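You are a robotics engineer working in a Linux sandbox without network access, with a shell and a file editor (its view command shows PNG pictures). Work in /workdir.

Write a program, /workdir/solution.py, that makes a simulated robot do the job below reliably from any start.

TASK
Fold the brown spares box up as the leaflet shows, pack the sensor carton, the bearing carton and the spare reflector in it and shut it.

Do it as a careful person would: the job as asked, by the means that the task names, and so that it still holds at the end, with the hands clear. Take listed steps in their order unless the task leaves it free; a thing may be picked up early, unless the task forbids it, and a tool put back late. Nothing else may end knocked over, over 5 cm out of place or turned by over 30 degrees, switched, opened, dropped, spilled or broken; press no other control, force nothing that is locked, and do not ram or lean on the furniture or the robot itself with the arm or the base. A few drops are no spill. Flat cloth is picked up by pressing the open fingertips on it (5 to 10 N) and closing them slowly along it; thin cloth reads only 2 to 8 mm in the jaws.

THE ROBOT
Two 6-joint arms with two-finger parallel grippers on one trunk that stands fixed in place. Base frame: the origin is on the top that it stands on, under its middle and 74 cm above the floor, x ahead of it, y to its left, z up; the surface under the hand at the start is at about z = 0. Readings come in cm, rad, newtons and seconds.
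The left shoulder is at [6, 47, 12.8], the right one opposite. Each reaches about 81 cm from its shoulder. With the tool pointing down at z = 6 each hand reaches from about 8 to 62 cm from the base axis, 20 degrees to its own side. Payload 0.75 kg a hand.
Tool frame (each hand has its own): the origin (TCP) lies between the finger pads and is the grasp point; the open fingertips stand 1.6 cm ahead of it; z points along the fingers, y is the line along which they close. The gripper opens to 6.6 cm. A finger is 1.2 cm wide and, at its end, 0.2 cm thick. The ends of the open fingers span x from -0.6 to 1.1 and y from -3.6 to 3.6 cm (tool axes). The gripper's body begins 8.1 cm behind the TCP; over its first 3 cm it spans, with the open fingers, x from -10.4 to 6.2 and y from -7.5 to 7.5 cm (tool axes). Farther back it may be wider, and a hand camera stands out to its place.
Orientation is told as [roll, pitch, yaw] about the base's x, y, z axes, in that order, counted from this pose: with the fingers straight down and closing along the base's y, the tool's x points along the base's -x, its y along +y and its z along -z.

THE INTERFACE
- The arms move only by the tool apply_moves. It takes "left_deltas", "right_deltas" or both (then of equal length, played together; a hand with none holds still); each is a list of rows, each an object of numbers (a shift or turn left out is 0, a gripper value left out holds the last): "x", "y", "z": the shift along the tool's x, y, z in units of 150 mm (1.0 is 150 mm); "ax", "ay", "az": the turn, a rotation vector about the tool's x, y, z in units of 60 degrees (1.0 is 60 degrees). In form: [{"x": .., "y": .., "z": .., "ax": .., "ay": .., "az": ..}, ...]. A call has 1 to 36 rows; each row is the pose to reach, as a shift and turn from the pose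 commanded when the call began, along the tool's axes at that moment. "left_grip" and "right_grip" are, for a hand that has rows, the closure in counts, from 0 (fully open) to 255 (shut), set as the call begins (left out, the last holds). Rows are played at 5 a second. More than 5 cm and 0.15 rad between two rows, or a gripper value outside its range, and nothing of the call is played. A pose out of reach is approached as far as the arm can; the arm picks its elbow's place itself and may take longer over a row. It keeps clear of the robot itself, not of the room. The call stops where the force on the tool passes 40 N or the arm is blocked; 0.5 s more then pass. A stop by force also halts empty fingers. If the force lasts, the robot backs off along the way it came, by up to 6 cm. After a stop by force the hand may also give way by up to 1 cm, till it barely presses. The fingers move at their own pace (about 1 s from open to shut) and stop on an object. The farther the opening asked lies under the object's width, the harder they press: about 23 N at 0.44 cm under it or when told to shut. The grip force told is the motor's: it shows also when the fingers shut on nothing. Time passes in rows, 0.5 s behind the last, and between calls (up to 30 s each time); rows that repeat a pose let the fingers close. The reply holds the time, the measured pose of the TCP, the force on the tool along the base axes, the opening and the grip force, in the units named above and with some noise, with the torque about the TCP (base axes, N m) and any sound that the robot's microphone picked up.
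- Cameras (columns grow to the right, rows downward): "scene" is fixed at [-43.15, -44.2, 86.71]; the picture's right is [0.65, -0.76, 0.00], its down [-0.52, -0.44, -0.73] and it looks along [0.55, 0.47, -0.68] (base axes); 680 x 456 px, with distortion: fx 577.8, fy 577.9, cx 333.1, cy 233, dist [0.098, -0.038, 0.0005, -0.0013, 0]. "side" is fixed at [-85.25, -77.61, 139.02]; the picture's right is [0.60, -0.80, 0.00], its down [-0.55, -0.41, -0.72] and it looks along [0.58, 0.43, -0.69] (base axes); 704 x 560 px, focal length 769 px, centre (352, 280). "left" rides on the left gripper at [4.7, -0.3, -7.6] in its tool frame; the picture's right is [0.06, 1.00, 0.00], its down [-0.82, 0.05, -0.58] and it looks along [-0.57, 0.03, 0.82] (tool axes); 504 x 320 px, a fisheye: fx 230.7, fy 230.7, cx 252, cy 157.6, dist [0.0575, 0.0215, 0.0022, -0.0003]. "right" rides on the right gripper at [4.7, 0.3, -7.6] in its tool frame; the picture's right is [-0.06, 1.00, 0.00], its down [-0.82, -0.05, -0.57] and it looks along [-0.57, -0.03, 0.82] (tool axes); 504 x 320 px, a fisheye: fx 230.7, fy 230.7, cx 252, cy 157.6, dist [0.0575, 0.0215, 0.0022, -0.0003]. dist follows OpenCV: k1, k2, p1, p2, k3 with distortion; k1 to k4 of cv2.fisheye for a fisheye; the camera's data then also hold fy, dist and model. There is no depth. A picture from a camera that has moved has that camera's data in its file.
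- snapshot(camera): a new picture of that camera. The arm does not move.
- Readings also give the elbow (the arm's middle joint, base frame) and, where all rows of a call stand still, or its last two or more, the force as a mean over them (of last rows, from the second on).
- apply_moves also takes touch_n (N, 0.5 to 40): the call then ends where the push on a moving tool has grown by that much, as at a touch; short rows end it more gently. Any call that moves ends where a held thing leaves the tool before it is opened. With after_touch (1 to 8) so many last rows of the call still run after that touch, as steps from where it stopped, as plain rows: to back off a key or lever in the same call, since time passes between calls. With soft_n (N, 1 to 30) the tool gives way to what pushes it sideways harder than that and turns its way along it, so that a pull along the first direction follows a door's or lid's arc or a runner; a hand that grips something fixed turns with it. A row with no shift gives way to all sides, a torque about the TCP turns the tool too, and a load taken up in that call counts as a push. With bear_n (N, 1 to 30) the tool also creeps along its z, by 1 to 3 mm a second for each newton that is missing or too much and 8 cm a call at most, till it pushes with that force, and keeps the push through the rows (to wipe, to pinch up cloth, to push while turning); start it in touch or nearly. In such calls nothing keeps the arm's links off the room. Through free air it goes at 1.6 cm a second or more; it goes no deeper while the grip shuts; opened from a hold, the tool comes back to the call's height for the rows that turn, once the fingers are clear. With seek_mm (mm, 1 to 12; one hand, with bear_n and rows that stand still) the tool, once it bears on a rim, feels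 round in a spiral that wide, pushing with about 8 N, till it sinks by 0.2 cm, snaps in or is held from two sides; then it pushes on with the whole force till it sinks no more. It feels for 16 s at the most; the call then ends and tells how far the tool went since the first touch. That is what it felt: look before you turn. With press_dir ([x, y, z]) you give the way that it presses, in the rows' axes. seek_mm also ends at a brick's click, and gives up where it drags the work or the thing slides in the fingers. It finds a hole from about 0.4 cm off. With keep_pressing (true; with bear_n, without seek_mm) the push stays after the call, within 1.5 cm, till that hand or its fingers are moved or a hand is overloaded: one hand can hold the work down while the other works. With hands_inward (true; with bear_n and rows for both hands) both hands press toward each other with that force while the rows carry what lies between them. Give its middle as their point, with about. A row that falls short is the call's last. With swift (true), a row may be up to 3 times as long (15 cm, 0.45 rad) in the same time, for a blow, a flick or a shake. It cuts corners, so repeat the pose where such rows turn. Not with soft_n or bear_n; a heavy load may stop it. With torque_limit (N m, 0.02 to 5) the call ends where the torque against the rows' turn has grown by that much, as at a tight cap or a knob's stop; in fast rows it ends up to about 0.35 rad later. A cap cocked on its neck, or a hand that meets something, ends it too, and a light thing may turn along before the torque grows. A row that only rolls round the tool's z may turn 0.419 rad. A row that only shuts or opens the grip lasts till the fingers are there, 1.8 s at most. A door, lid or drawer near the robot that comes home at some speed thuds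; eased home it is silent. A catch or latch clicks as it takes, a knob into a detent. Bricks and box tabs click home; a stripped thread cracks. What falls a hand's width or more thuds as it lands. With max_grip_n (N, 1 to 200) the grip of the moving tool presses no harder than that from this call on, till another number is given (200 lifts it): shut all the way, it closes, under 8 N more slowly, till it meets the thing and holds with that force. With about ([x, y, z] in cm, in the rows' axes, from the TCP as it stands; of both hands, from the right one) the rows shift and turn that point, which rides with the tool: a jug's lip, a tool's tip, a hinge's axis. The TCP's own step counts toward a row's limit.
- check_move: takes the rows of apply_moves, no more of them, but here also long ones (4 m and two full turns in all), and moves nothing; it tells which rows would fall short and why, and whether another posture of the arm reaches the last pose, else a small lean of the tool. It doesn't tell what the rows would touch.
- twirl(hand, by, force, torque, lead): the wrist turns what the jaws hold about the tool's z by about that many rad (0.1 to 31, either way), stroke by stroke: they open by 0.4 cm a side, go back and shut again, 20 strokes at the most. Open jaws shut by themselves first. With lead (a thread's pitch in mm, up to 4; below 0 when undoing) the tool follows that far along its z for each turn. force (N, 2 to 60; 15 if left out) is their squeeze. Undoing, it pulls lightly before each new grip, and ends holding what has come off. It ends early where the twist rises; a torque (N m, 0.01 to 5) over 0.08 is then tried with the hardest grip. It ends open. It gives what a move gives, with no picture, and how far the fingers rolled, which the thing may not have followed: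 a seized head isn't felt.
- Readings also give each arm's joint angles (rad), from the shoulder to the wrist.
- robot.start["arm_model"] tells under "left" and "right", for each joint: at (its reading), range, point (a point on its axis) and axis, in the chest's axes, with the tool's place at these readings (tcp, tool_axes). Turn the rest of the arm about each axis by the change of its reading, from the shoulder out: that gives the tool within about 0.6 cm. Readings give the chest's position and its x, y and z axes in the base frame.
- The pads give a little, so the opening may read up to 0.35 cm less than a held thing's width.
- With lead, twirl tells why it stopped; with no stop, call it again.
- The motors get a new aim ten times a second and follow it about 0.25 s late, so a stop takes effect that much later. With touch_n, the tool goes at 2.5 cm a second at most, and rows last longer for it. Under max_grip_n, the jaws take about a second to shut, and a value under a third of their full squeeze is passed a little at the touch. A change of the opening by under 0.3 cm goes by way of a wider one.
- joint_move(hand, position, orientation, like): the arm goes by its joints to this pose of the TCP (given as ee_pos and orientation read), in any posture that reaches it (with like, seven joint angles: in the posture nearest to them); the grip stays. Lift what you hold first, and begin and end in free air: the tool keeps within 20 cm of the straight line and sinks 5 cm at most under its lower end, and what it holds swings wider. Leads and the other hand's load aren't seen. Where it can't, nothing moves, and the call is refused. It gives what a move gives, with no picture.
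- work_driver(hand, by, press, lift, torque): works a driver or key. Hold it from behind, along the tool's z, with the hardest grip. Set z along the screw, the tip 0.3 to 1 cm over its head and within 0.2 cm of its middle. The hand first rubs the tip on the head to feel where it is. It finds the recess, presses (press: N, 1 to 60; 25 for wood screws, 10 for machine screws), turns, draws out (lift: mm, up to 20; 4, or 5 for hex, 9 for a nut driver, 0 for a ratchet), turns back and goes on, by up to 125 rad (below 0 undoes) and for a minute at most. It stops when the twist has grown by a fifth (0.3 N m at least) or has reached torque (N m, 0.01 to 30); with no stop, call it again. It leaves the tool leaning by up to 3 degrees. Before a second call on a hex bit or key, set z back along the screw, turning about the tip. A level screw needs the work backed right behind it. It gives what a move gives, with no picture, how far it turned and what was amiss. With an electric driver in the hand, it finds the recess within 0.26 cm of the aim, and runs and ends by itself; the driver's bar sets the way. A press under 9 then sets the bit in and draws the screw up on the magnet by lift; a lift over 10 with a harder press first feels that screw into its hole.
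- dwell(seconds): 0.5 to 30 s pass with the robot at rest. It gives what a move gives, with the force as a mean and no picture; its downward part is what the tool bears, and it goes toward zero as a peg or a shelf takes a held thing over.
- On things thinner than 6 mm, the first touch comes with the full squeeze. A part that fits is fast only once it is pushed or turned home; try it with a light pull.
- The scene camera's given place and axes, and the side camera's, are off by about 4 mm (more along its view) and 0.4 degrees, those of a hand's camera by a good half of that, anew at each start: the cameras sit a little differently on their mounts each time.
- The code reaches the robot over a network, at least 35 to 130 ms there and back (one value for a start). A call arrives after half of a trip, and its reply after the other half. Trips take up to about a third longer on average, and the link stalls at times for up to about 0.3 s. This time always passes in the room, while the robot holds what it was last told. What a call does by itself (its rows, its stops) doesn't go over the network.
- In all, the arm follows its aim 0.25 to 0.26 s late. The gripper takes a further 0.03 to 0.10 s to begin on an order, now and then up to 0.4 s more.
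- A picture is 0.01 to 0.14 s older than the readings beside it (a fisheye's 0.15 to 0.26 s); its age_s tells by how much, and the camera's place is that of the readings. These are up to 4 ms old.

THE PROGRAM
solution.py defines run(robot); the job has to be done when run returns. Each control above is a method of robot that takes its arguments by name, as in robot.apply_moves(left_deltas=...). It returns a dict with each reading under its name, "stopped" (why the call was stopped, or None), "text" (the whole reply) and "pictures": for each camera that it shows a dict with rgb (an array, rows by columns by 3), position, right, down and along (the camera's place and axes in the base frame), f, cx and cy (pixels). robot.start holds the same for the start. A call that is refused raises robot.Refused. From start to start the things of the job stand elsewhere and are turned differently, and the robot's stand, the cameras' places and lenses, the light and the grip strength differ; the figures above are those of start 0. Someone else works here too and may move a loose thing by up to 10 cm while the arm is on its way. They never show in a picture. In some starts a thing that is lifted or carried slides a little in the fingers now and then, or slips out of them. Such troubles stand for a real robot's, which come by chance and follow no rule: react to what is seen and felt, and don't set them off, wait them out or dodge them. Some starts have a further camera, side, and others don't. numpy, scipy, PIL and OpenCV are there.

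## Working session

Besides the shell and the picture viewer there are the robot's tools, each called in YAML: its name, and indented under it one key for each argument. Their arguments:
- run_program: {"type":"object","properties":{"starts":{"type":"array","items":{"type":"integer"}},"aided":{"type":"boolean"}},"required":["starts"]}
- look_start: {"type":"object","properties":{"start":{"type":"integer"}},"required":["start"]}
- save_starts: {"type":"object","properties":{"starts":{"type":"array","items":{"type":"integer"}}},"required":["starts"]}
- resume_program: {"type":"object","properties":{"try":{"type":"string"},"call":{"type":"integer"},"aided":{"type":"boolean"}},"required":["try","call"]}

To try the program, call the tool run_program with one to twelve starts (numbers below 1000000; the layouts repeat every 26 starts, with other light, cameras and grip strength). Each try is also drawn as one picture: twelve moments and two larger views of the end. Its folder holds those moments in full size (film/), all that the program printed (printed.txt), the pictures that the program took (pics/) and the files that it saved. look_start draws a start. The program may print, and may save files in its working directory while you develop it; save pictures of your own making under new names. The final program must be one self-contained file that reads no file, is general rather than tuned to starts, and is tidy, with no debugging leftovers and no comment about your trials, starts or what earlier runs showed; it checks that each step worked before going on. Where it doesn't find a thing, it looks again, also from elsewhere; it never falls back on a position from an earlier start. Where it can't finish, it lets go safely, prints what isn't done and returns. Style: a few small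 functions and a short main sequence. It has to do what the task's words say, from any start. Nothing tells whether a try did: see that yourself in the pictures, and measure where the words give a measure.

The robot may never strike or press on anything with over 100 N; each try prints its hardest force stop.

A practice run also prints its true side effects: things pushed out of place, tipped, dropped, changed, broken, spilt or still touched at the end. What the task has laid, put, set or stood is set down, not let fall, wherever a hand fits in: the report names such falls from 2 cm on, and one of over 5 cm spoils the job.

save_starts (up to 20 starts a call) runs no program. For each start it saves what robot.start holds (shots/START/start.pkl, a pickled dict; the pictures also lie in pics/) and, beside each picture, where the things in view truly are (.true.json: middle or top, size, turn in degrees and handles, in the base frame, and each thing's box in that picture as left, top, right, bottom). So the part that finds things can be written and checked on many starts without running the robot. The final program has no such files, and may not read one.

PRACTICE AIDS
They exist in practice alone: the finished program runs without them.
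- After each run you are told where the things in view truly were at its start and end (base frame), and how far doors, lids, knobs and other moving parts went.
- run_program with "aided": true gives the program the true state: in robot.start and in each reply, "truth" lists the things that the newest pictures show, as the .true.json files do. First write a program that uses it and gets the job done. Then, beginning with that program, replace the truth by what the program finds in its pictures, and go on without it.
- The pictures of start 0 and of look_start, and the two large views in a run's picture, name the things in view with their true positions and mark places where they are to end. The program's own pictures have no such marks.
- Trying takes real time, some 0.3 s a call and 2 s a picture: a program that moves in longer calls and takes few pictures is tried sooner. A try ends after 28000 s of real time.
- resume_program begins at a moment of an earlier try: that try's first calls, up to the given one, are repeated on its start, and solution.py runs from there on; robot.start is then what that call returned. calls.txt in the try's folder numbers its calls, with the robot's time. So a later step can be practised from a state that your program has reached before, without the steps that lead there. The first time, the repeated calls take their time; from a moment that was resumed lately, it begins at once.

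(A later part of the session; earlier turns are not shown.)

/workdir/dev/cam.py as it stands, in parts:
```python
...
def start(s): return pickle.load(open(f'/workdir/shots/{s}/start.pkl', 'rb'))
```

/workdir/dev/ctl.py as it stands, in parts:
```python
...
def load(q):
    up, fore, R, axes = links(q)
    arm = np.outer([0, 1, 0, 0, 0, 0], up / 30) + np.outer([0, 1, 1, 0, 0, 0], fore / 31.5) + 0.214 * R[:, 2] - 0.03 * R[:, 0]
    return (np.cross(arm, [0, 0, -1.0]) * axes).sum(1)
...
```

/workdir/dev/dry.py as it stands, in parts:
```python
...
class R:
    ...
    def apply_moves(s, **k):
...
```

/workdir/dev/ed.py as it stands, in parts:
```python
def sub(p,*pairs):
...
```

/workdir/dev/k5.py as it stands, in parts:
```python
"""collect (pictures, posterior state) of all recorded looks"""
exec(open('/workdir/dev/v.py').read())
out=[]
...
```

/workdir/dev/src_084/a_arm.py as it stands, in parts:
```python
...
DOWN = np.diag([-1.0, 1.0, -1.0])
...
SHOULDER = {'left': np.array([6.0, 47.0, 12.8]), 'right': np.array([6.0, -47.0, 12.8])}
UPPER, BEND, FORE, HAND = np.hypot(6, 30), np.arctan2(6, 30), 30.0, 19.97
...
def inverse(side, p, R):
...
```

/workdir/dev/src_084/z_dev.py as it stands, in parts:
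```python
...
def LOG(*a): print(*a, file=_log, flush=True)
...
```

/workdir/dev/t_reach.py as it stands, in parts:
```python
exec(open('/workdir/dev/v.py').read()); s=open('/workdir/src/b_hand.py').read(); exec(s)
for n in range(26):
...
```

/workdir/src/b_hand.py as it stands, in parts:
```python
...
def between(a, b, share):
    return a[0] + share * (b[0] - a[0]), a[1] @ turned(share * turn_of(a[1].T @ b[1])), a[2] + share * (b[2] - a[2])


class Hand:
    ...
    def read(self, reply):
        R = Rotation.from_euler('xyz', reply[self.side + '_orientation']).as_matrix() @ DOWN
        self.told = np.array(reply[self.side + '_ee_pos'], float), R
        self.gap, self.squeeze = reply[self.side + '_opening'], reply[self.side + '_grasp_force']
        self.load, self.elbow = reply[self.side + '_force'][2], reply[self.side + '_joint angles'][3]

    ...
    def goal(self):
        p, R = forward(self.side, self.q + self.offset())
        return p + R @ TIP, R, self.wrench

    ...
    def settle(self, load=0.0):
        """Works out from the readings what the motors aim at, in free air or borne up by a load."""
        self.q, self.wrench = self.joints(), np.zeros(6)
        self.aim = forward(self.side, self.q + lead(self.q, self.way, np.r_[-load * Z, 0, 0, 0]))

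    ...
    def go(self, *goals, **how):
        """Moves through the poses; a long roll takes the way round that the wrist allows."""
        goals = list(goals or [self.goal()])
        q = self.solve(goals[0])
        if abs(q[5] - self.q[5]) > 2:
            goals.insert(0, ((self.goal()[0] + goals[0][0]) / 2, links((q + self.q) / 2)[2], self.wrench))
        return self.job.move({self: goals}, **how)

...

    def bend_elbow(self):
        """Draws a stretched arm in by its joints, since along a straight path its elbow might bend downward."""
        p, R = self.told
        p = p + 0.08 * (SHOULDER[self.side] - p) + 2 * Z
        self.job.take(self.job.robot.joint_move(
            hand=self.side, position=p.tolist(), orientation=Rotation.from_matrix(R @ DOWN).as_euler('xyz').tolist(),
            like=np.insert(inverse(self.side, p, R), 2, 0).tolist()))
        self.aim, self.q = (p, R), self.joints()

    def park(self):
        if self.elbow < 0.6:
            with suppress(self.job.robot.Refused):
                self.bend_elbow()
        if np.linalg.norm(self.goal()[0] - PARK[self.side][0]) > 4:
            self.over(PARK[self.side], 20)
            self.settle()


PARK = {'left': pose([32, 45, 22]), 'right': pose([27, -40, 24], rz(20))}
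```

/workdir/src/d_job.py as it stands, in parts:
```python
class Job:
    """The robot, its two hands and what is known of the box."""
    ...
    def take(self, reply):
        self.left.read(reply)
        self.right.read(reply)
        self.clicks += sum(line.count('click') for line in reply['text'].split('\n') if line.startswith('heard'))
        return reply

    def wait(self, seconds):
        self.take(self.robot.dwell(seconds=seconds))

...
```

```bash
cd /workdir && python3 - <<'E'
import sys; sys.path.insert(0,'/workdir/dev')
from ed import sub
sub('b_hand.py', """        p = p + 0.08 * (SHOULDER[self.side] - p) + 2 * Z
""", """        p = p + 0.08 * (SHOULDER[self.side] - p) + 2 * Z
        signs = [-1, 1, 1, -1, 1, -1] if self.side == 'left' else 1
""", "like=np.insert(inverse(self.side, p, R), 2, 0).tolist()", "like=np.insert(inverse(self.side, p, R) * signs, 2, 0).tolist()")
E
./mk 2; python3 - <<'E'
import pickle,glob,sys
sys.path.insert(0,'/workdir')
import numpy as np
src=''.join(open(f).read() for f in sorted(glob.glob('/workdir/src/[a-y]_*.py'))); exec(src)
for f in sorted(glob.glob('/workdir/shots/*/start.pkl'),key=lambda f:int(f.split('/')[-2])):
    d=pickle.load(open(f,'rb')); l,r=d['left_joint angles'],d['right_joint angles']
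    if min(l[3],r[3])<1.0: print(f.split('/')[-2],l,r,d['right_ee_pos'],d['left_ee_pos'])
E
```

```text
3 [0.229, -0.031, 0.0, 1.48, 0.0, 1.714, 0.227] [1.133, 0.862, 0.0, 0.283, 0.002, 2.021, 1.122] [28.64, 1.46, 20.21] [39.45, 39.22, 26.66]
6 [1.112, 0.634, 0.0, 0.707, 0.002, 1.824, 1.103] [0.513, -0.133, 0.0, 1.527, 0.002, 1.768, 0.506] [33.07, -31.72, 28.66] [28.74, 1.01, 20.29]
7 [0.934, 0.452, 0.0, 0.89, 0.0, 1.82, 0.925] [0.7, 0.094, 0.0, 1.463, 0.0, 1.606, 0.695] [35.32, -22.28, 22.54] [34.13, 9.01, 23.97]
9 [0.976, 0.649, 0.0, 0.679, 0.0, 1.838, 0.967] [0.855, -0.033, 0.0, 1.393, 0.0, 1.801, 0.85] [28.24, -21.4, 29.3] [34.91, 4.36, 20.31]
12 [0.161, -0.101, 0.0, 1.534, 0.002, 1.728, 0.157] [1.114, 0.658, 0.0, 0.667, 0.002, 1.841, 1.105] [28.72, -0.63, 20.25] [37.83, 41.81, 27.39]
15 [0.159, 0.052, 0.0, 1.48, 0.0, 1.63, 0.157] [0.995, 0.829, 0.0, 0.347, 0.002, 1.988, 0.986] [35.08, -2.22, 20.25] [42.6, 41.12, 23.65]
16 [0.3, -0.216, 0.0, 1.773, 0.0, 1.606, 0.298] [1.133, 0.862, 0.0, 0.281, 0.002, 2.019, 1.124] [28.66, 1.5, 20.26] [33.65, 38.47, 23.87]
19 [0.916, 0.37, 0.0, 0.981, 0.002, 1.813, 0.911] [0.897, 0.234, 0.0, 1.243, -0.002, 1.686, 0.89] [32.36, -14.05, 23.42] [33.48, 11.1, 25.16]
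21 [0.855, -0.003, 0.0, 1.307, 0.0, 1.857, 0.852] [0.976, 0.637, 0.0, 0.702, 0.0, 1.826, 0.965] [34.81, -4.49, 20.3] [28.55, 20.99, 30.78]
25 [0.853, -0.044, 0.0, 1.295, 0.002, 1.911, 0.85] [0.956, 0.534, 0.0, 0.88, 0.002, 1.752, 0.946] [34.55, -6.49, 20.32] [27.52, 22.34, 32.47]
125 [0.463, 0.073, 0.0, 1.47, 0.0, 1.621, 0.459] [0.998, 0.911, 0.0, 0.185, 0.0, 2.065, 0.988] [35.06, -1.93, 20.23] [39.76, 30.21, 23.17]
5001 [0.949, 0.499, 0.0, 0.937, 0.0, 1.73, 0.941] [0.49, 0.187, 0.0, 1.408, -0.002, 1.569, 0.485] [42.17, -27.76, 20.5] [34.45, 7.27, 20.31]
5006 [0.948, 0.492, 0.0, 0.949, 0.002, 1.724, 0.941] [0.864, 0.038, 0.0, 1.374, 0.002, 1.751, 0.857] [29.56, -19.35, 27.36] [34.42, 7.47, 20.3]
5007 [0.663, -0.047, 0.0, 1.457, 0.0, 1.752, 0.66] [1.107, 0.6, 0.0, 0.768, 0.002, 1.798, 1.1] [28.68, -1.58, 20.27] [32.57, 26.27, 27.87]
5008 [0.311, -0.162, 0.0, 1.484, 0.0, 1.841, 0.311] [1.122, 0.726, 0.0, 0.539, 0.002, 1.899, 1.114] [28.76, 0.36, 20.32] [34.29, 37.92, 30.81]
5013 [0.487, 0.194, 0.0, 1.396, 0.0, 1.573, 0.483] [0.997, 0.874, 0.0, 0.26, 0.0, 2.032, 0.988] [35.04, -2.02, 20.24] [42.39, 27.72, 20.53]
5017 [0.466, -0.026, 0.0, 1.555, 0.0, 1.634, 0.463] [0.962, 0.565, 0.0, 0.826, 0.002, 1.775, 0.953] [34.64, -5.85, 20.32] [37.01, 31.4, 24.22]
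```

run_program:
  starts: [125,3,16]
  aided: true

```text
start 125: the program ran to its end; ended at 65 s after 34 calls; force stops 0; side effects: none; picture: runs/086_start125/film.png
truly, at the start (base frame, cm): brown spares box middle [16.1, -13.6, 0.2], turned -178.0 degrees; sensor carton middle [9.9, 24.0, 1.5], turned 81.0 degrees; brown spares box inside top [16.1, -13.8, 0.3], turned -178.0 degrees; bearing carton middle [17.8, 22.4, 1.4], turned 81.0 degrees; spare reflector middle [25.6, 20.8, 1.3], turned 74.0 degrees; leaflet middle [49.9, -12.4, 13.3], turned -94.0 degrees; brown spares box left front ear middle [26.7, -2.4, 0.2], turned to -0.0 degrees (shut 90.0, open 0.0); brown spares box left side middle [27.1, -13.2, 0.2], turned to 0.0 degrees (shut 90.0, open 0.0); orange wiper middle [35.2, 45.7, 1.9], its own corners [[25.3, 43.6, 2.6], [26.5, 51.3, 0.1], [45.1, 55.6, 0.1], [32.3, 41.2, 1.0]], 28% lying open; brown spares box front wall middle [15.6, -3.1, 0.2], turned to -0.0 degrees (shut 90.0, open 0.0); brown spares box wall top middle [15.5, -0.3, 0.2], turned to -0.0 degrees (shut 90.0, open 0.0); brown spares box inner wall middle [15.4, 2.4, 0.2], turned to 0.0 degrees (shut 90.0, open 0.0); brown spares box left back ear middle [27.5, -23.7, 0.2], turned to 0.0 degrees (shut 90.0, open 0.0); blue t-shirt middle [57.2, 47.6, 4.6], its own corners (two of the hem, then the upper outer ends) [[47.3, 51.9, 0.2], [50.5, 50.0, 0.1], [47.5, 43.6, 3.1], [47.5, 45.1, 0.4]], the middle of its top edge [63.0, 45.4, 7.9], 13% lying open; spares tray middle [17.8, 22.4, 0.7], turned 78.0 degrees; brown spares box back wall middle [16.5, -24.2, 0.2], turned to -0.0 degrees (shut 90.0, open 0.0)
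truly, at the end (base frame, cm): brown spares box middle [16.1, -13.6, 0.2], turned -178.0 degrees; sensor carton middle [9.9, 24.0, 1.5], turned 81.0 degrees; brown spares box inside top [16.1, -13.8, 0.3], turned -178.0 degrees; bearing carton middle [17.8, 22.4, 1.4], turned 81.0 degrees; spare reflector middle [25.6, 20.8, 1.3], turned 74.0 degrees; orange wiper middle [35.2, 45.7, 1.9], its own corners [[25.3, 43.6, 2.6], [26.5, 51.3, 0.1], [45.1, 55.6, 0.1], [32.3, 41.2, 1.0]], 28% lying open; brown spares box left lid wing middle [26.9, -34.1, 0.2], turned to 0.0 degrees (shut 90.0, open 0.0); brown spares box lid flap middle [17.3, -43.8, 0.2], turned to 0.0 degrees (shut 90.0, open 0.0); brown spares box lid middle [16.9, -34.2, 0.2], turned to 0.0 degrees (shut 90.0, open 0.0); brown spares box left back ear middle [27.5, -23.7, 0.2], turned to 0.0 degrees (shut 90.0, open 0.0); brown spares box back wall middle [16.5, -24.2, 0.2], turned to -0.0 degrees (shut 90.0, open 0.0); blue t-shirt middle [57.2, 47.6, 4.6], its own corners (two of the hem, then the upper outer ends) [[47.3, 51.9, 0.2], [50.5, 50.0, 0.1], [47.5, 43.6, 3.1], [47.5, 45.1, 0.4]], the middle of its top edge [63.0, 45.4, 7.9], 13% lying open; brown spares box right lid wing middle [6.9, -34.9, 0.2], turned to 0.0 degrees (shut 90.0, open 0.0); spares tray middle [17.8, 22.4, 0.7], turned 78.0 degrees; brown spares box right back ear middle [5.4, -24.6, 0.2], turned to 0.0 degrees (shut 90.0, open 0.0); brown spares box left side middle [27.1, -13.2, 0.2], turned to 0.0 degrees (shut 90.0, open 0.0)
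truly, parts that move: brown spares box left front ear turns from 90 (shut) to 0 (open) degrees: -0 at the start, -0 to -0 on the way, -0 at the end; brown spares box left side turns from 90 (shut) to 0 (open) degrees: 0 at the start, 0 to 0 on the way, 0 at the end; brown spares box front wall turns from 90 (shut) to 0 (open) degrees: -0 at the start, -0 to -0 on the way, -0 at the end; brown spares box wall top turns from 90 (shut) to 0 (open) degrees: -0 at the start, -0 to -0 on the way, -0 at the end; brown spares box inner wall turns from 90 (shut) to 0 (open) degrees: 0 at the start, 0 to 0 on the way, 0 at the end; brown spares box left back ear turns from 90 (shut) to 0 (open) degrees: 0 at the start, 0 to 0 on the way, 0 at the end; brown spares box back wall turns from 90 (shut) to 0 (open) degrees: -0 at the start, -0 to -0 on the way, -0 at the end; brown spares box left lid wing turns from 90 (shut) to 0 (open) degrees: 0 at the start, 0 to 0 on the way, 0 at the end

start 3: the program ran to its end; ended at 40 s after 22 calls; force stops 0; side effects: none; picture: runs/086_start3/film.png
truly, at the start (base frame, cm): brown spares box middle [12.8, -22.0, 0.2], turned 171.0 degrees; sensor carton middle [13.1, 16.1, 1.5], turned 176.0 degrees; brown spares box inside top [12.8, -22.1, 0.3], turned 171.0 degrees; bearing carton middle [14.1, 24.0, 1.4], turned 176.0 degrees; spare reflector middle [15.1, 31.9, 1.3], turned 169.0 degrees; brown spares box left front ear middle [25.4, -13.0, 0.2], turned to -0.0 degrees (shut 90.0, open 0.0); brown spares box inner wall middle [15.2, -6.1, 0.2], turned to 0.0 degrees (shut 90.0, open 0.0); orange wiper middle [35.2, 35.7, 1.9], its own corners [[25.3, 33.6, 2.6], [26.5, 41.3, 0.1], [45.1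, 45.6, 0.1], [32.3, 31.2, 1.0]], 28% lying open; brown spares box wall top middle [14.8, -8.8, 0.2], turned to -0.0 degrees (shut 90.0, open 0.0); brown spares box front wall middle [14.4, -11.5, 0.2], turned to -0.0 degrees (shut 90.0, open 0.0); blue t-shirt middle [57.2, 37.6, 4.6], its own corners (two of the hem, then the upper outer ends) [[47.3, 41.9, 0.2], [50.5, 40.0, 0.1], [47.5, 33.6, 3.1], [47.5, 35.1, 0.4]], the middle of its top edge [63.0, 35.4, 7.9], 13% lying open; leaflet middle [48.3, -19.1, 13.3], turned -86.0 degrees; spares tray middle [14.1, 24.0, 0.7], turned 173.0 degrees; brown spares box left side middle [23.8, -23.6, 0.2], turned to 0.0 degrees (shut 90.0, open 0.0); brown spares box right front ear middle [3.5, -9.7, 0.2], turned to -0.0 degrees (shut 90.0, open 0.0); brown spares box right side middle [1.9, -20.3, 0.2], turned to 0.0 degrees (shut 90.0, open 0.0)
truly, at the end (base frame, cm): brown spares box middle [12.8, -22.0, 0.2], turned 171.0 degrees; sensor carton middle [13.1, 16.1, 1.5], turned 176.0 degrees; brown spares box inside top [12.8, -22.1, 0.3], turned 171.0 degrees; bearing carton middle [14.1, 24.0, 1.4], turned 176.0 degrees; spare reflector middle [15.1, 31.9, 1.3], turned 169.0 degrees; orange wiper middle [35.2, 35.7, 1.9], its own corners [[25.3, 33.6, 2.6], [26.5, 41.3, 0.1], [45.1, 45.6, 0.1], [32.3, 31.2, 1.0]], 28% lying open; brown spares box left back ear middle [22.1, -34.0, 0.2], turned to 0.0 degrees (shut 90.0, open 0.0); brown spares box left lid wing middle [19.6, -44.2, 0.2], turned to 0.0 degrees (shut 90.0, open 0.0); brown spares box left side middle [23.8, -23.6, 0.2], turned to 0.0 degrees (shut 90.0, open 0.0); brown spares box lid middle [9.7, -42.4, 0.2], turned to 0.0 degrees (shut 90.0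, open 0.0); brown spares box back wall middle [11.2, -32.4, 0.2], turned to -0.0 degrees (shut 90.0, open 0.0); blue t-shirt middle [57.2, 37.6, 4.6], its own corners (two of the hem, then the upper outer ends) [[47.3, 41.9, 0.2], [50.5, 40.0, 0.1], [47.5, 33.6, 3.1], [47.5, 35.1, 0.4]], the middle of its top edge [63.0, 35.4, 7.9], 13% lying open; leaflet middle [48.3, -19.1, 13.3], turned -86.0 degrees; brown spares box lid flap middle [8.2, -51.8, 0.2], turned to 0.0 degrees (shut 90.0, open 0.0); spares tray middle [14.1, 24.0, 0.7], turned 173.0 degrees; brown spares box left front ear middle [25.4, -13.0, 0.2], turned to -0.0 degrees (shut 90.0, open 0.0)
truly, parts that move: brown spares box left front ear turns from 90 (shut) to 0 (open) degrees: -0 at the start, -0 to -0 on the way, -0 at the end; brown spares box inner wall turns from 90 (shut) to 0 (open) degrees: 0 at the start, 0 to 0 on the way, 0 at the end; brown spares box wall top turns from 90 (shut) to 0 (open) degrees: -0 at the start, -0 to -0 on the way, -0 at the end; brown spares box front wall turns from 90 (shut) to 0 (open) degrees: -0 at the start, -0 to -0 on the way, -0 at the end; brown spares box left side turns from 90 (shut) to 0 (open) degrees: 0 at the start, 0 to 0 on the way, 0 at the end; brown spares box right front ear turns from 90 (shut) to 0 (open) degrees: -0 at the start, -0 to -0 on the way, -0 at the end; brown spares box right side turns from 90 (shut) to 0 (open) degrees: 0 at the start, 0 to 0 on the way, 0 at the end; brown spares box left back ear turns from 90 (shut) to 0 (open) degrees: 0 at the start, 0 to 0 on the way, 0 at the end

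start 16: the program ran to its end; ended at 40 s after 22 calls; force stops 0; side effects: none; picture: runs/086_start16/film.png
truly, at the start (base frame, cm): brown spares box middle [15.7, 1.9, 0.2], turned 179.0 degrees; sensor carton middle [25.9, 30.8, 1.5], turned 78.0 degrees; brown spares box inside top [15.7, 1.7, 0.3], turned 179.0 degrees; bearing carton middle [33.6, 28.8, 1.4], turned 78.0 degrees; spare reflector middle [41.4, 26.8, 1.3], turned 71.0 degrees; brown spares box left side middle [26.8, 1.7, 0.2], turned to 0.0 degrees (shut 90.0, open 0.0); brown spares box left back ear middle [26.5, -8.8, 0.2], turned to 0.0 degrees (shut 90.0, open 0.0); leaflet middle [48.7, -7.1, 13.3], turned -79.0 degrees; brown spares box left front ear middle [27.0, 12.4, 0.2], turned to -0.0 degrees (shut 90.0, open 0.0); orange wiper middle [35.2, 50.7, 1.9], its own corners [[25.3, 48.6, 2.6], [26.5, 56.3, 0.1], [45.1, 60.6, 0.1], [32.3, 46.3, 1.0]], 28% lying open; spares tray middle [33.6, 28.8, 0.7], turned 75.0 degrees; brown spares box back wall middle [15.5, -8.7, 0.2], turned to -0.0 degrees (shut 90.0, open 0.0); brown spares box front wall middle [15.9, 12.5, 0.2], turned to -0.0 degrees (shut 90.0, open 0.0); brown spares box wall top middle [16.0, 15.2, 0.2], turned to -0.0 degrees (shut 90.0, open 0.0); brown spares box left lid wing middle [25.3, -19.2, 0.2], turned to 0.0 degrees (shut 90.0, open 0.0); brown spares box inner wall middle [16.0, 17.9, 0.2], turned to 0.0 degrees (shut 90.0, open 0.0)
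truly, at the end (base frame, cm): brown spares box middle [15.7, 1.9, 0.2], turned 179.0 degrees; sensor carton middle [25.9, 30.8, 1.5], turned 78.0 degrees; brown spares box inside top [15.7, 1.7, 0.3], turned 179.0 degrees; bearing carton middle [33.6, 28.8, 1.4], turned 78.0 degrees; spare reflector middle [41.4, 26.8, 1.3], turned 71.0 degrees; orange wiper middle [35.2, 50.7, 1.9], its own corners [[25.3, 48.6, 2.6], [26.5, 56.3, 0.1], [45.1, 60.6, 0.1], [32.3, 46.3, 1.0]], 28% lying open; spares tray middle [33.6, 28.8, 0.7], turned 75.0 degrees; brown spares box lid flap middle [15.1, -28.3, 0.2], turned to 0.0 degrees (shut 90.0, open 0.0); blue t-shirt middle [57.1, 52.6, 4.6], its own corners (two of the hem, then the upper outer ends) [[47.3, 56.9, 0.2], [50.5, 55.1, 0.1], [47.4, 48.6, 3.1], [47.5, 50.1, 0.4]], the middle of its top edge [63.0, 50.5, 7.9], 13% lying open; brown spares box left lid wing middle [25.3, -19.2, 0.2], turned to 0.0 degrees (shut 90.0, open 0.0); brown spares box lid middle [15.3, -18.7, 0.2], turned to 0.0 degrees (shut 90.0, open 0.0); brown spares box inner wall middle [16.0, 17.9, 0.2], turned to 0.0 degrees (shut 90.0, open 0.0); brown spares box right lid wing middle [5.3, -18.8, 0.2], turned to 0.0 degrees (shut 90.0, open 0.0); brown spares box left back ear middle [26.5, -8.8, 0.2], turned to 0.0 degrees (shut 90.0, open 0.0); brown spares box left front ear middle [27.0, 12.4, 0.2], turned to -0.0 degrees (shut 90.0, open 0.0); brown spares box wall top middle [16.0, 15.2, 0.2], turned to -0.0 degrees (shut 90.0, open 0.0)
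truly, parts that move: brown spares box left side turns from 90 (shut) to 0 (open) degrees: 0 at the start, 0 to 0 on the way, 0 at the end; brown spares box left back ear turns from 90 (shut) to 0 (open) degrees: 0 at the start, 0 to 0 on the way, 0 at the end; brown spares box left front ear turns from 90 (shut) to 0 (open) degrees: -0 at the start, -0 to -0 on the way, -0 at the end; brown spares box back wall turns from 90 (shut) to 0 (open) degrees: -0 at the start, -0 to -0 on the way, -0 at the end; brown spares box front wall turns from 90 (shut) to 0 (open) degrees: -0 at the start, -0 to -0 on the way, -0 at the end; brown spares box wall top turns from 90 (shut) to 0 (open) degrees: -0 at the start, -0 to -0 on the way, -0 at the end; brown spares box left lid wing turns from 90 (shut) to 0 (open) degrees: 0 at the start, 0 to 0 on the way, 0 at the end; brown spares box inner wall turns from 90 (shut) to 0 (open) degrees: 0 at the start, 0 to 0 on the way, 0 at the end
```

```bash
cd /workdir; ./S 086; head -50 runs/086_start125/log.txt | cut -c1-200; head -8 runs/086_start3/log.txt | cut -c1-160
```

```text
== 086_start3 0:0 1:4 2:22
== 086_start16 0:0 1:4 2:22
== 086_start125 0:0 1:16 2:34
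   !! 3 park:221 stopped in row 17 (right hand): the arm was blocked; the commanded pose is now the measured one
   !! 4 let_go:1278 right hand : row 1 (row 1: joint 3, 5 at its end (1 is at the shoulder); short by 0.
   !! 8 let_go:1278 right hand : row 1 (row 1: joint 3, 5 at its end (1 is at the shoulder); short by 2.
   !! 11 park:221 stopped in row 13 (right hand): the arm was blocked; the commanded pose is now the measured one
   !! 14 park:221 stopped in row 13 (right hand): the arm was blocked; the commanded pose is now the measured one
# 0 0 clear_hands [] 05:24:15
  1 park:221 l 31.8,45.0,21.9 e-0.2,-0.0,-0.1 F2,-0,0 w6.60/0 box 16.1,-13.6,2.0 sen(9.9,24.0,1.5,81.0,0) bea(17.8,22.4,1.4,81.0,0) spa(25.6,20.8,1.3,74.0,0) lea(49.9,-12.4,13.3,-94.0,0) tra(17.8,22.4
  2 bend_elbow:211 l 31.8,45.0,21.9 e-0.0,0.0,-0.0 F3,-0,0 w6.60/0
  3 park:221 r 45.9,-16.7,27.6 e18.9,23.3,3.6 F-1,-2,-2 w6.60/0
!! 3 park:221 stopped in row 17 (right hand): the arm was blocked; the commanded pose is now the measured one
!! FAILED 3 stopped in row 17 (right hand): the arm was blocked; the com ['park:221', 'over:204', 'go:180', 'move:535']
  4 let_go:1278 r 45.8,-16.7,27.6 e0.4,0.3,-0.6 F-1,-2,-2 w6.60/0
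!! 4 let_go:1278 right hand out of reach, approached as far as the arm can: row 1 (row 1: joint 3, 5 at its end (1 is at the shoulder); short by 0.
!! FAILED 4 a move fell short ['<lambda>:1274', 'back_off:197', 'go:180', 'move:535']
  5 let_go:1278 l 31.9,45.0,22.7 e0.2,-0.0,0.3 F-1,-0,-1 w6.60/0
  6 let_go:1278 r 46.1,-16.6,27.1 e0.2,0.1,-0.5 F-2,-2,-2 w6.60/0
  7 let_go:1278 l 31.9,45.0,22.8 e0.2,-0.0,0.4 F-1,0,-1 w6.60/0
  8 let_go:1278 r 46.1,-16.6,27.1 e4.8,3.4,-6.5 F-2,-1,-3 w6.60/0
!! 8 let_go:1278 right hand out of reach, approached as far as the arm can: row 1 (row 1: joint 3, 5 at its end (1 is at the shoulder); short by 2.
!! FAILED 8 a move fell short ['<lambda>:1275', 'back_off:197', 'go:180', 'move:535']
  9 let_go:1278 l 31.8,44.9,28.4 e0.0,-0.1,-0.4 F-2,-1,-1 w6.60/0
  10 bend_elbow:211 l 31.8,44.9,28.5 e0.0,-0.0,0.1 F-2,-1,-1 w6.60/0
  11 park:221 r 46.8,-18.7,28.5 e19.8,21.3,4.5 F0,1,-0 w6.60/0
!! 11 park:221 stopped in row 13 (right hand): the arm was blocked; the commanded pose is now the measured one
!! FAILED 11 stopped in row 13 (right hand): the arm was blocked; the com ['park:221', 'over:204', 'go:180', 'move:535']
  12 park:221 l 31.7,45.1,22.0 e-0.3,0.1,-0.0 F1,1,1 w6.60/0
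  13 bend_elbow:211 l 31.7,45.1,21.9 e-0.0,-0.0,-0.0 F1,-0,-0 w6.60/0
  14 park:221 r 46.6,-18.9,28.6 e19.6,21.1,4.6 F1,2,2 w6.60/0
!! 14 park:221 stopped in row 13 (right hand): the arm was blocked; the commanded pose is now the measured one
!! FAILED 14 stopped in row 13 (right hand): the arm was blocked; the com ['park:221', 'over:204', 'go:180', 'move:535']
  15 bend_elbow:211 r 43.7,-20.8,27.8 e-2.9,-1.9,-0.8 F4,2,2 w6.60/0
  16 park:221 r 26.9,-40.2,24.0 e-0.1,-0.2,0.0 F2,1,0 w6.60/0
# 1 16 calibrate [{'right': [(array([ 05:24:54
C scene 139 0.99 [0.12 0.38 0.39] [0. 0. 0. 0. 0. 0.] [0. 0. 0. 0. 0. 0.]
  18 view:569 r 0.5,-8.8,14.9 e0.1,-0.0,-0.1 F-1,-1,-1 w6.60/0
  19 view:570 r 0.5,-8.7,14.9 e0.1,0.1,-0.1 F0,-1,-0 w6.60/0
  21 view:569 r -2.3,-2.8,15.0 e0.1,-0.1,0.0 F0,-1,0 w6.60/0
  22 view:570 r -2.3,-2.7,15.0 e0.1,-0.0,0.0 F1,-2,-1 w6.60/0
  24 park:221 r -2.4,-2.7,20.2 e-0.1,0.0,0.2 F-1,0,-1 w6.60/0
  25 park:221 r 9.6,-27.0,23.9 e-0.1,0.2,-0.1 F-1,0,-2 w6.60/0
C right 107 1.0 [0.18 0.28 0.48] [-24.   4.  -9.  51.  10.  34.] [-0.  0. -0.  1.  0.  1.]
C right 95 1.0 [0.04 0.21 0.41] [-23.   3.  -8.  55.  16.  38.] [-0.  0.  1.  1.  2.  1.]
  26 view:569 l 2.7,15.1,15.3 e0.2,-0.2,0.3 F0,2,-0 w6.60/0
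  27 view:570 l 2.7,15.1,15.3 e0.2,-0.2,0.3 F-0,3,-1 w6.60/0
  29 view:569 l 0.5,10.6,14.9 e0.2,0.2,-0.1 F1,-4,0 w6.60/0
  30 view:570 l 0.5,10.6,14.9 e0.2,0.2,-0.1 F2,-3,1 w6.60/0
  32 park:221 l 0.6,10.5,20.2 e0.1,-0.1,0.2 F0,-1,-2 w6.60/0
  33 park:221 l 18.0,57.7,21.9 e-0.3,-0.0,-0.1 F-2,-0,-2 w6.60/0
C left 137 0.97 [ 0.6   0.2  -0.07] [  17.    3.    6.  -43.  -28. -132.] [ 0.  0.  0. -1. -0. -4.]
C left 90 1.0 [ 0.65  0.22 -0.11] [  19.   -1.    9.  -41.  -28. -132.] [ 1. -1. -0.  1.  1. -2.]
# 2 34 slide_blank [] 05:25:42
# 0 0 clear_hands [] 05:24:15
  1 park:221 l 31.9,44.9,21.8 e-0.1,-0.1,-0.2 F1,-0,1 w6.60/0 box 12.8,-22.0,-9.0 sen(13.1,16.1,1.5,176.0,0) bea(14.1,24.0,1.4,176.0,0) spa(15.1,31.9,1.3,169.0,
  2 bend_elbow:211 l 31.9,44.9,21.8 e-0.0,0.0,-0.0 F3,0,1 w6.60/0
  3 park:221 r 26.6,-2.3,19.9 e-0.0,-0.1,-0.1 F-2,-5,-2 w6.60/0
  4 park:221 r 27.0,-39.9,24.0 e-0.0,0.1,-0.0 F2,0,1 w6.60/0
# 1 4 calibrate [{'right': [(array([ 05:24:21
C scene 164 0.96 [0.35 0.24 0.42] [0. 0. 0. 0. 0. 0.] [0. 0. 0. 0. 0. 0.]
  6 view:569 r 3.8,0.2,14.9 e-0.1,-0.1,-0.1 F0,-2,-1 w6.60/0
```

```bash
cd /workdir && head -20 runs/086_start125/calls.txt | cut -c1-400; ls runs/086_start125; python3 - <<'E'
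import pickle,glob,sys
import numpy as np
np.set_printoptions(precision=2,suppress=True,linewidth=200)
src=''.join(open(f).read() for f in sorted(glob.glob('/workdir/src/[a-y]_*.py'))); exec(src)
d=pickle.load(open('/workdir/shots/125/start.pkl','rb'))
print(d['arm_model']['right'])
R = Rotation.from_euler('xyz', d['right_orientation']).as_matrix() @ DOWN
p=np.array(d['right_ee_pos']); print(inverse('right',p,R), d['right_joint angles'])
p2 = p + 0.08 * (SHOULDER['right'] - p) + 2 * Z; print(p2, inverse('right',p2,R))
f=open('/workdir/runs/086_start125/raw.pkl','rb')
for i in range(16):
    r=pickle.load(f); print(r[0],r[1],r[2][0],r[3][0],inverse(r[1],*r[3]))
E
```

```text
1 2.2 s apply_moves
2 3.8 s joint_move
3 8.3 s apply_moves
4 9.2 s apply_moves
5 10.1 s apply_moves
6 11.5 s apply_moves
7 12.9 s apply_moves
8 13.8 s apply_moves
9 15.0 s apply_moves
10 16.8 s joint_move
11 20.5 s apply_moves
12 21.9 s apply_moves
13 23.7 s joint_move
14 27.4 s apply_moves
15 29.1 s joint_move
16 32.1 s apply_moves
17 32.2 s snapshot
18 36.1 s apply_moves
19 37.2 s dwell
20 37.4 s snapshot
calls.txt
dat.pkl
film
film.png
log.txt
looks.pkl
pics
printed.txt
raw.pkl
solution.py
{'at': [0.99798, 0.91054, 0.0, 0.18553, 0.0007, 2.0656, 0.98821], 'range': [[-3.05433, 3.05433], [-1.81514, 1.22173], [0.0, 0.0], [0.03491, 3.10669], [-3.05433, 3.05433], [-1.8326, 2.19911], [-3.05433, 3.05433]], 'point': [[6.0, -47.0, -4.8], [6.0, -47.0, 0.0], [6.0, -47.0, 0.0], [20.82, -24.02, 13.7], [30.46, -9.07, 22.84], [35.28, -1.59, 27.41], [35.16, -1.76, 16.94]], 'axis': [[0.0, 0.0, 1.0], [-0.8404, 0.5419, 0.0], [0.0, 0.0, 0.0], [-0.8404, 0.5419, 0.0], [0.482, 0.7475, 0.4571], [-0.8406, 0.5417, 0.0006], [-0.0114, -0.0165, -0.9998]], 'slides': [False, False, False, False, False, False, False], 'tcp': [35.06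, -1.92, 7.44], 'tool_axes': [[-0.9999, -0.0093, 0.0108], [-0.0095, 0.9998, -0.0164], [-0.0106, -0.0165, -0.9998]]}
[ 1.    0.87  0.27 -0.    2.02  0.99] [0.998, 0.911, 0.0, 0.185, 0.0, 2.065, 0.988]
[32.74 -5.54 21.64] [ 1.    0.53  0.84 -0.    1.79  0.99]
1 left [32.01 45.17 24.02] [32.04 45.05 23.48] [-0.07 -0.34  1.9  -0.01  1.56 -0.07]
2 left [31.78 45.17 23.89] [32.03 45.05 23.47] [-0.07 -0.34  1.9  -0.01  1.56 -0.07]
3 right [ 26.93 -39.99  25.89] [ 46.   -16.76  29.25] [ 0.65  0.64  0.38 -0.01  2.03  0.39]
4 right [ 45.15 -17.58  31.5 ] [ 46.   -16.76  29.24] [ 0.65  0.64  0.38 -0.01  2.02  0.39]
5 left [32.   45.18 25.03] [32.11 45.06 24.35] [-0.07 -0.34  1.87 -0.01  1.58 -0.07]
6 right [ 45.6  -17.26  30.93] [ 46.24 -16.62  28.69] [ 0.65  0.66  0.36 -0.01  2.04  0.39]
7 left [32.   45.18 25.03] [32.14 45.07 24.41] [-0.07 -0.34  1.87 -0.01  1.59 -0.07]
8 right [ 40.88 -20.54  36.86] [ 46.24 -16.63  28.7 ] [ 0.65  0.66  0.36 -0.01  2.04  0.39]
9 left [32.06 45.2  30.97] [31.99 45.01 30.02] [-0.07 -0.31  1.66 -0.01  1.78 -0.07]
10 left [32.1  45.1  30.57] [32.02 45.   30.07] [-0.07 -0.31  1.65 -0.01  1.78 -0.07]
11 right [ 26.96 -40.09  25.89] [ 46.92 -18.82  30.15] [0.6  0.63 0.37 0.   2.04 0.33]
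12 left [32.24 45.25 23.84] [32.08 45.21 23.56] [-0.07 -0.33  1.88  0.01  1.58 -0.08]
13 left [31.95 45.32 23.79] [32.07 45.2  23.53] [-0.07 -0.33  1.88  0.01  1.58 -0.08]
14 right [ 26.98 -40.15  25.89] [ 46.78 -19.01  30.22] [ 0.6   0.65  0.32 -0.    2.08  0.33]
15 right [ 46.39 -19.54  31.67] [ 43.88 -20.9   29.41] [0.6  0.39 0.81 0.   1.88 0.33]
16 right [ 26.98 -40.16  25.89] [ 27.17 -40.14  25.62] [ 0.31 -0.45  1.91  0.    1.68 -0.04]
```

```bash
cd /workdir && cat > dev/xel.py <<'E'
_t2 = Job.take
def _tk(s, rep):
    r = _t2(s, rep); LOG('   J', rep['right_joint angles'], rep['right_ee_pos'], rep['right_elbow']); return r
Job.take = _tk
def experiment(job):
    job.left.park()
    h = job.right
    h.bend_elbow()
    job.wait(1)
    a = h.goal()
    for s in (0.03, 0.1, 0.2, 0.4, 0.7, 1):
        try: h.go(between(a, PARK['right'], s))
        except Failed: break
E
./mk 2 +xel
```

```text
(no output)
```

run_program:
  starts: [125]
  aided: true

```text
start 125: the program ran to its end; ended at 10 s after 7 calls; force stops 0; side effects: none; picture: runs/087_start125/film.png
truly, at the start (base frame, cm): brown spares box middle [16.1, -13.6, 0.2], turned -178.0 degrees; sensor carton middle [9.9, 24.0, 1.5], turned 81.0 degrees; brown spares box inside top [16.1, -13.8, 0.3], turned -178.0 degrees; bearing carton middle [17.8, 22.4, 1.4], turned 81.0 degrees; spare reflector middle [25.6, 20.8, 1.3], turned 74.0 degrees; leaflet middle [49.9, -12.4, 13.3], turned -94.0 degrees; brown spares box left front ear middle [26.7, -2.4, 0.2], turned to -0.0 degrees (shut 90.0, open 0.0); brown spares box left side middle [27.1, -13.2, 0.2], turned to 0.0 degrees (shut 90.0, open 0.0); orange wiper middle [35.2, 45.7, 1.9], its own corners [[25.3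, 43.6, 2.6], [26.5, 51.3, 0.1], [45.1, 55.6, 0.1], [32.3, 41.2, 1.0]], 28% lying open; brown spares box front wall middle [15.6, -3.1, 0.2], turned to -0.0 degrees (shut 90.0, open 0.0); brown spares box wall top middle [15.5, -0.3, 0.2], turned to -0.0 degrees (shut 90.0, open 0.0); brown spares box inner wall middle [15.4, 2.4, 0.2], turned to 0.0 degrees (shut 90.0, open 0.0); brown spares box left back ear middle [27.5, -23.7, 0.2], turned to 0.0 degrees (shut 90.0, open 0.0); blue t-shirt middle [57.2, 47.6, 4.6], its own corners (two of the hem, then the upper outer ends) [[47.3, 51.9, 0.2], [50.5, 50.0, 0.1], [47.5, 43.6, 3.1], [47.5, 45.1, 0.4]], the middle of its top edge [63.0, 45.4, 7.9], 13% lying open; spares tray middle [17.8, 22.4, 0.7], turned 78.0 degrees; brown spares box back wall middle [16.5, -24.2, 0.2], turned to -0.0 degrees (shut 90.0, open 0.0)
truly, at the end (base frame, cm): brown spares box middle [16.1, -13.6, 0.2], turned -178.0 degrees; sensor carton middle [9.9, 24.0, 1.5], turned 81.0 degrees; brown spares box inside top [16.1, -13.8, 0.3], turned -178.0 degrees; bearing carton middle [17.8, 22.4, 1.4], turned 81.0 degrees; spare reflector middle [25.6, 20.8, 1.3], turned 74.0 degrees; leaflet middle [49.9, -12.4, 13.3], turned -94.0 degrees; orange wiper middle [35.2, 45.7, 1.9], its own corners [[25.3, 43.6, 2.6], [26.5, 51.3, 0.1], [45.1, 55.6, 0.1], [32.3, 41.2, 1.0]], 28% lying open; brown spares box left side middle [27.1, -13.2, 0.2], turned to 0.0 degrees (shut 90.0, open 0.0); brown spares box left front ear middle [26.7, -2.4, 0.2], turned to -0.0 degrees (shut 90.0, open 0.0); brown spares box left back ear middle [27.5, -23.7, 0.2], turned to 0.0 degrees (shut 90.0, open 0.0); blue t-shirt middle [57.2, 47.6, 4.6], its own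 corners (two of the hem, then the upper outer ends) [[47.3, 51.9, 0.2], [50.5, 50.0, 0.1], [47.5, 43.6, 3.1], [47.5, 45.1, 0.4]], the middle of its top edge [63.0, 45.4, 7.9], 13% lying open; spares tray middle [17.8, 22.4, 0.7], turned 78.0 degrees; brown spares box front wall middle [15.6, -3.1, 0.2], turned to -0.0 degrees (shut 90.0, open 0.0); brown spares box wall top middle [15.5, -0.3, 0.2], turned to -0.0 degrees (shut 90.0, open 0.0); brown spares box inner wall middle [15.4, 2.4, 0.2], turned to 0.0 degrees (shut 90.0, open 0.0); brown spares box back wall middle [16.5, -24.2, 0.2], turned to -0.0 degrees (shut 90.0, open 0.0)
truly, parts that move: brown spares box left front ear turns from 90 (shut) to 0 (open) degrees: -0 at the start, -0 to -0 on the way, -0 at the end; brown spares box left side turns from 90 (shut) to 0 (open) degrees: 0 at the start, 0 to 0 on the way, 0 at the end; brown spares box front wall turns from 90 (shut) to 0 (open) degrees: -0 at the start, -0 to -0 on the way, -0 at the end; brown spares box wall top turns from 90 (shut) to 0 (open) degrees: -0 at the start, -0 to -0 on the way, -0 at the end; brown spares box inner wall turns from 90 (shut) to 0 (open) degrees: 0 at the start, 0 to 0 on the way, 0 at the end; brown spares box left back ear turns from 90 (shut) to 0 (open) degrees: 0 at the start, 0 to 0 on the way, 0 at the end; brown spares box back wall turns from 90 (shut) to 0 (open) degrees: -0 at the start, -0 to -0 on the way, -0 at the end
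```

```bash
cd /workdir && cat runs/087_start125/log.txt | cut -c1-170
```

```text
  1 park:221 l 31.8,45.0,21.9 e-0.2,-0.0,-0.1 F2,-0,0 w6.60/0 box 16.1,-13.6,2.0 sen(9.9,24.0,1.5,81.0,0) bea(17.8,22.4,1.4,81.0,0) spa(25.6,20.8,1.3,74.0,0) lea(49.9,-12
   J [0.998, 0.911, 0.0, 0.185, 0.0, 2.065, 0.988] [35.07, -1.93, 20.2] [20.79, -23.99, 26.5]
  2 bend_elbow:211 l 31.8,45.0,21.8 e-0.0,0.0,-0.0 F3,-0,1 w6.60/0
   J [0.998, 0.965, 0.0, 0.037, 0.0, 2.189, 0.988] [34.37, -3.0, 21.26] [21.2, -23.38, 25.0]
  3 experiment:1417 l 31.8,45.0,21.8 e-0.0,0.0,-0.0 F2,-0,1 w6.60/0
   J [0.998, 0.965, 0.0, 0.037, 0.0, 2.189, 0.988] [34.37, -3.0, 21.24] [21.2, -23.38, 25.0]
  4 experiment:1420 r 34.3,-3.5,19.6 e0.5,0.7,-0.2 F1,2,-1 w6.60/0
   J [0.988, 0.965, 0.0, 0.035, -0.003, 2.196, 0.967] [34.81, -3.42, 21.22] [21.39, -23.6, 25.01]
  5 experiment:1420 r 35.2,-4.1,20.0 e1.8,2.6,-0.1 F1,2,-1 w6.60/0
   J [0.967, 0.958, 0.0, 0.033, -0.005, 2.196, 0.922] [35.71, -4.11, 21.61] [21.89, -23.99, 25.2]
  6 experiment:1420 r 36.4,-5.2,21.0 e3.8,5.2,0.4 F-0,0,-2 w6.60/0
   J [0.939, 0.941, 0.0, 0.031, -0.019, 2.197, 0.85] [36.98, -5.25, 22.56] [22.39, -24.59, 25.6]
  7 experiment:1420 r 39.5,-8.2,23.0 e8.3,9.6,1.6 F-1,-0,-0 w6.60/0
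!! 7 experiment:1420 stopped in row 4 (right hand): the arm was blocked; the commanded pose is now the measured one
   J [0.855, 0.904, 0.0, 0.024, -0.023, 2.201, 0.709] [40.04, -8.33, 24.64] [23.9, -26.41, 26.71]
!! FAILED 7 stopped in row 4 (right hand): the arm was blocked; the comm ['_run:1392', 'experiment:1420', 'go:180', 'move:535']
```

```bash
cd /workdir && python3 - <<'E'
import sys; sys.path.insert(0,'/workdir/dev')
from ed import sub
s=open('src/b_hand.py').read()
a=s.index('    def bend_elbow'); b=s.index('        if np.linalg.norm(self.goal()[0] - PARK')
s=s[:a]+'''    def bend_elbow(self):
        """Swings a stretched arm down before drawing it in, or else its elbow might bend the wrong way."""
        p, R = self.told
        out = (p - HAND * R @ Z - SHOULDER[self.side]) / (UPPER + FORE)
        shifts = [sink * (out[2] * out - Z) - draw * out * [1, 1, 0] for sink, draw in ((3, 0), (6, 0), (7, 2), (7, 6))]
        rows = [dict(zip('xyz', (R.T @ shift / 15).tolist())) for shift in shifts]
        self.job.take(self.job.robot.apply_moves(**{self.side + '_deltas': rows}))
        self.settle()

    def park(self):
        if self.elbow < 0.4:
            self.bend_elbow()
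'''+s[b:]
open('src/b_hand.py','w').write(s)
E
cat > dev/xel.py <<'E'
_t2 = Job.take
def _tk(s, rep):
    r = _t2(s, rep); LOG('   J', rep['right_joint angles'], rep['right_ee_pos'], rep['right_elbow']); return r
Job.take = _tk
E
./mk 1 +xel
```

```text
(no output)
```

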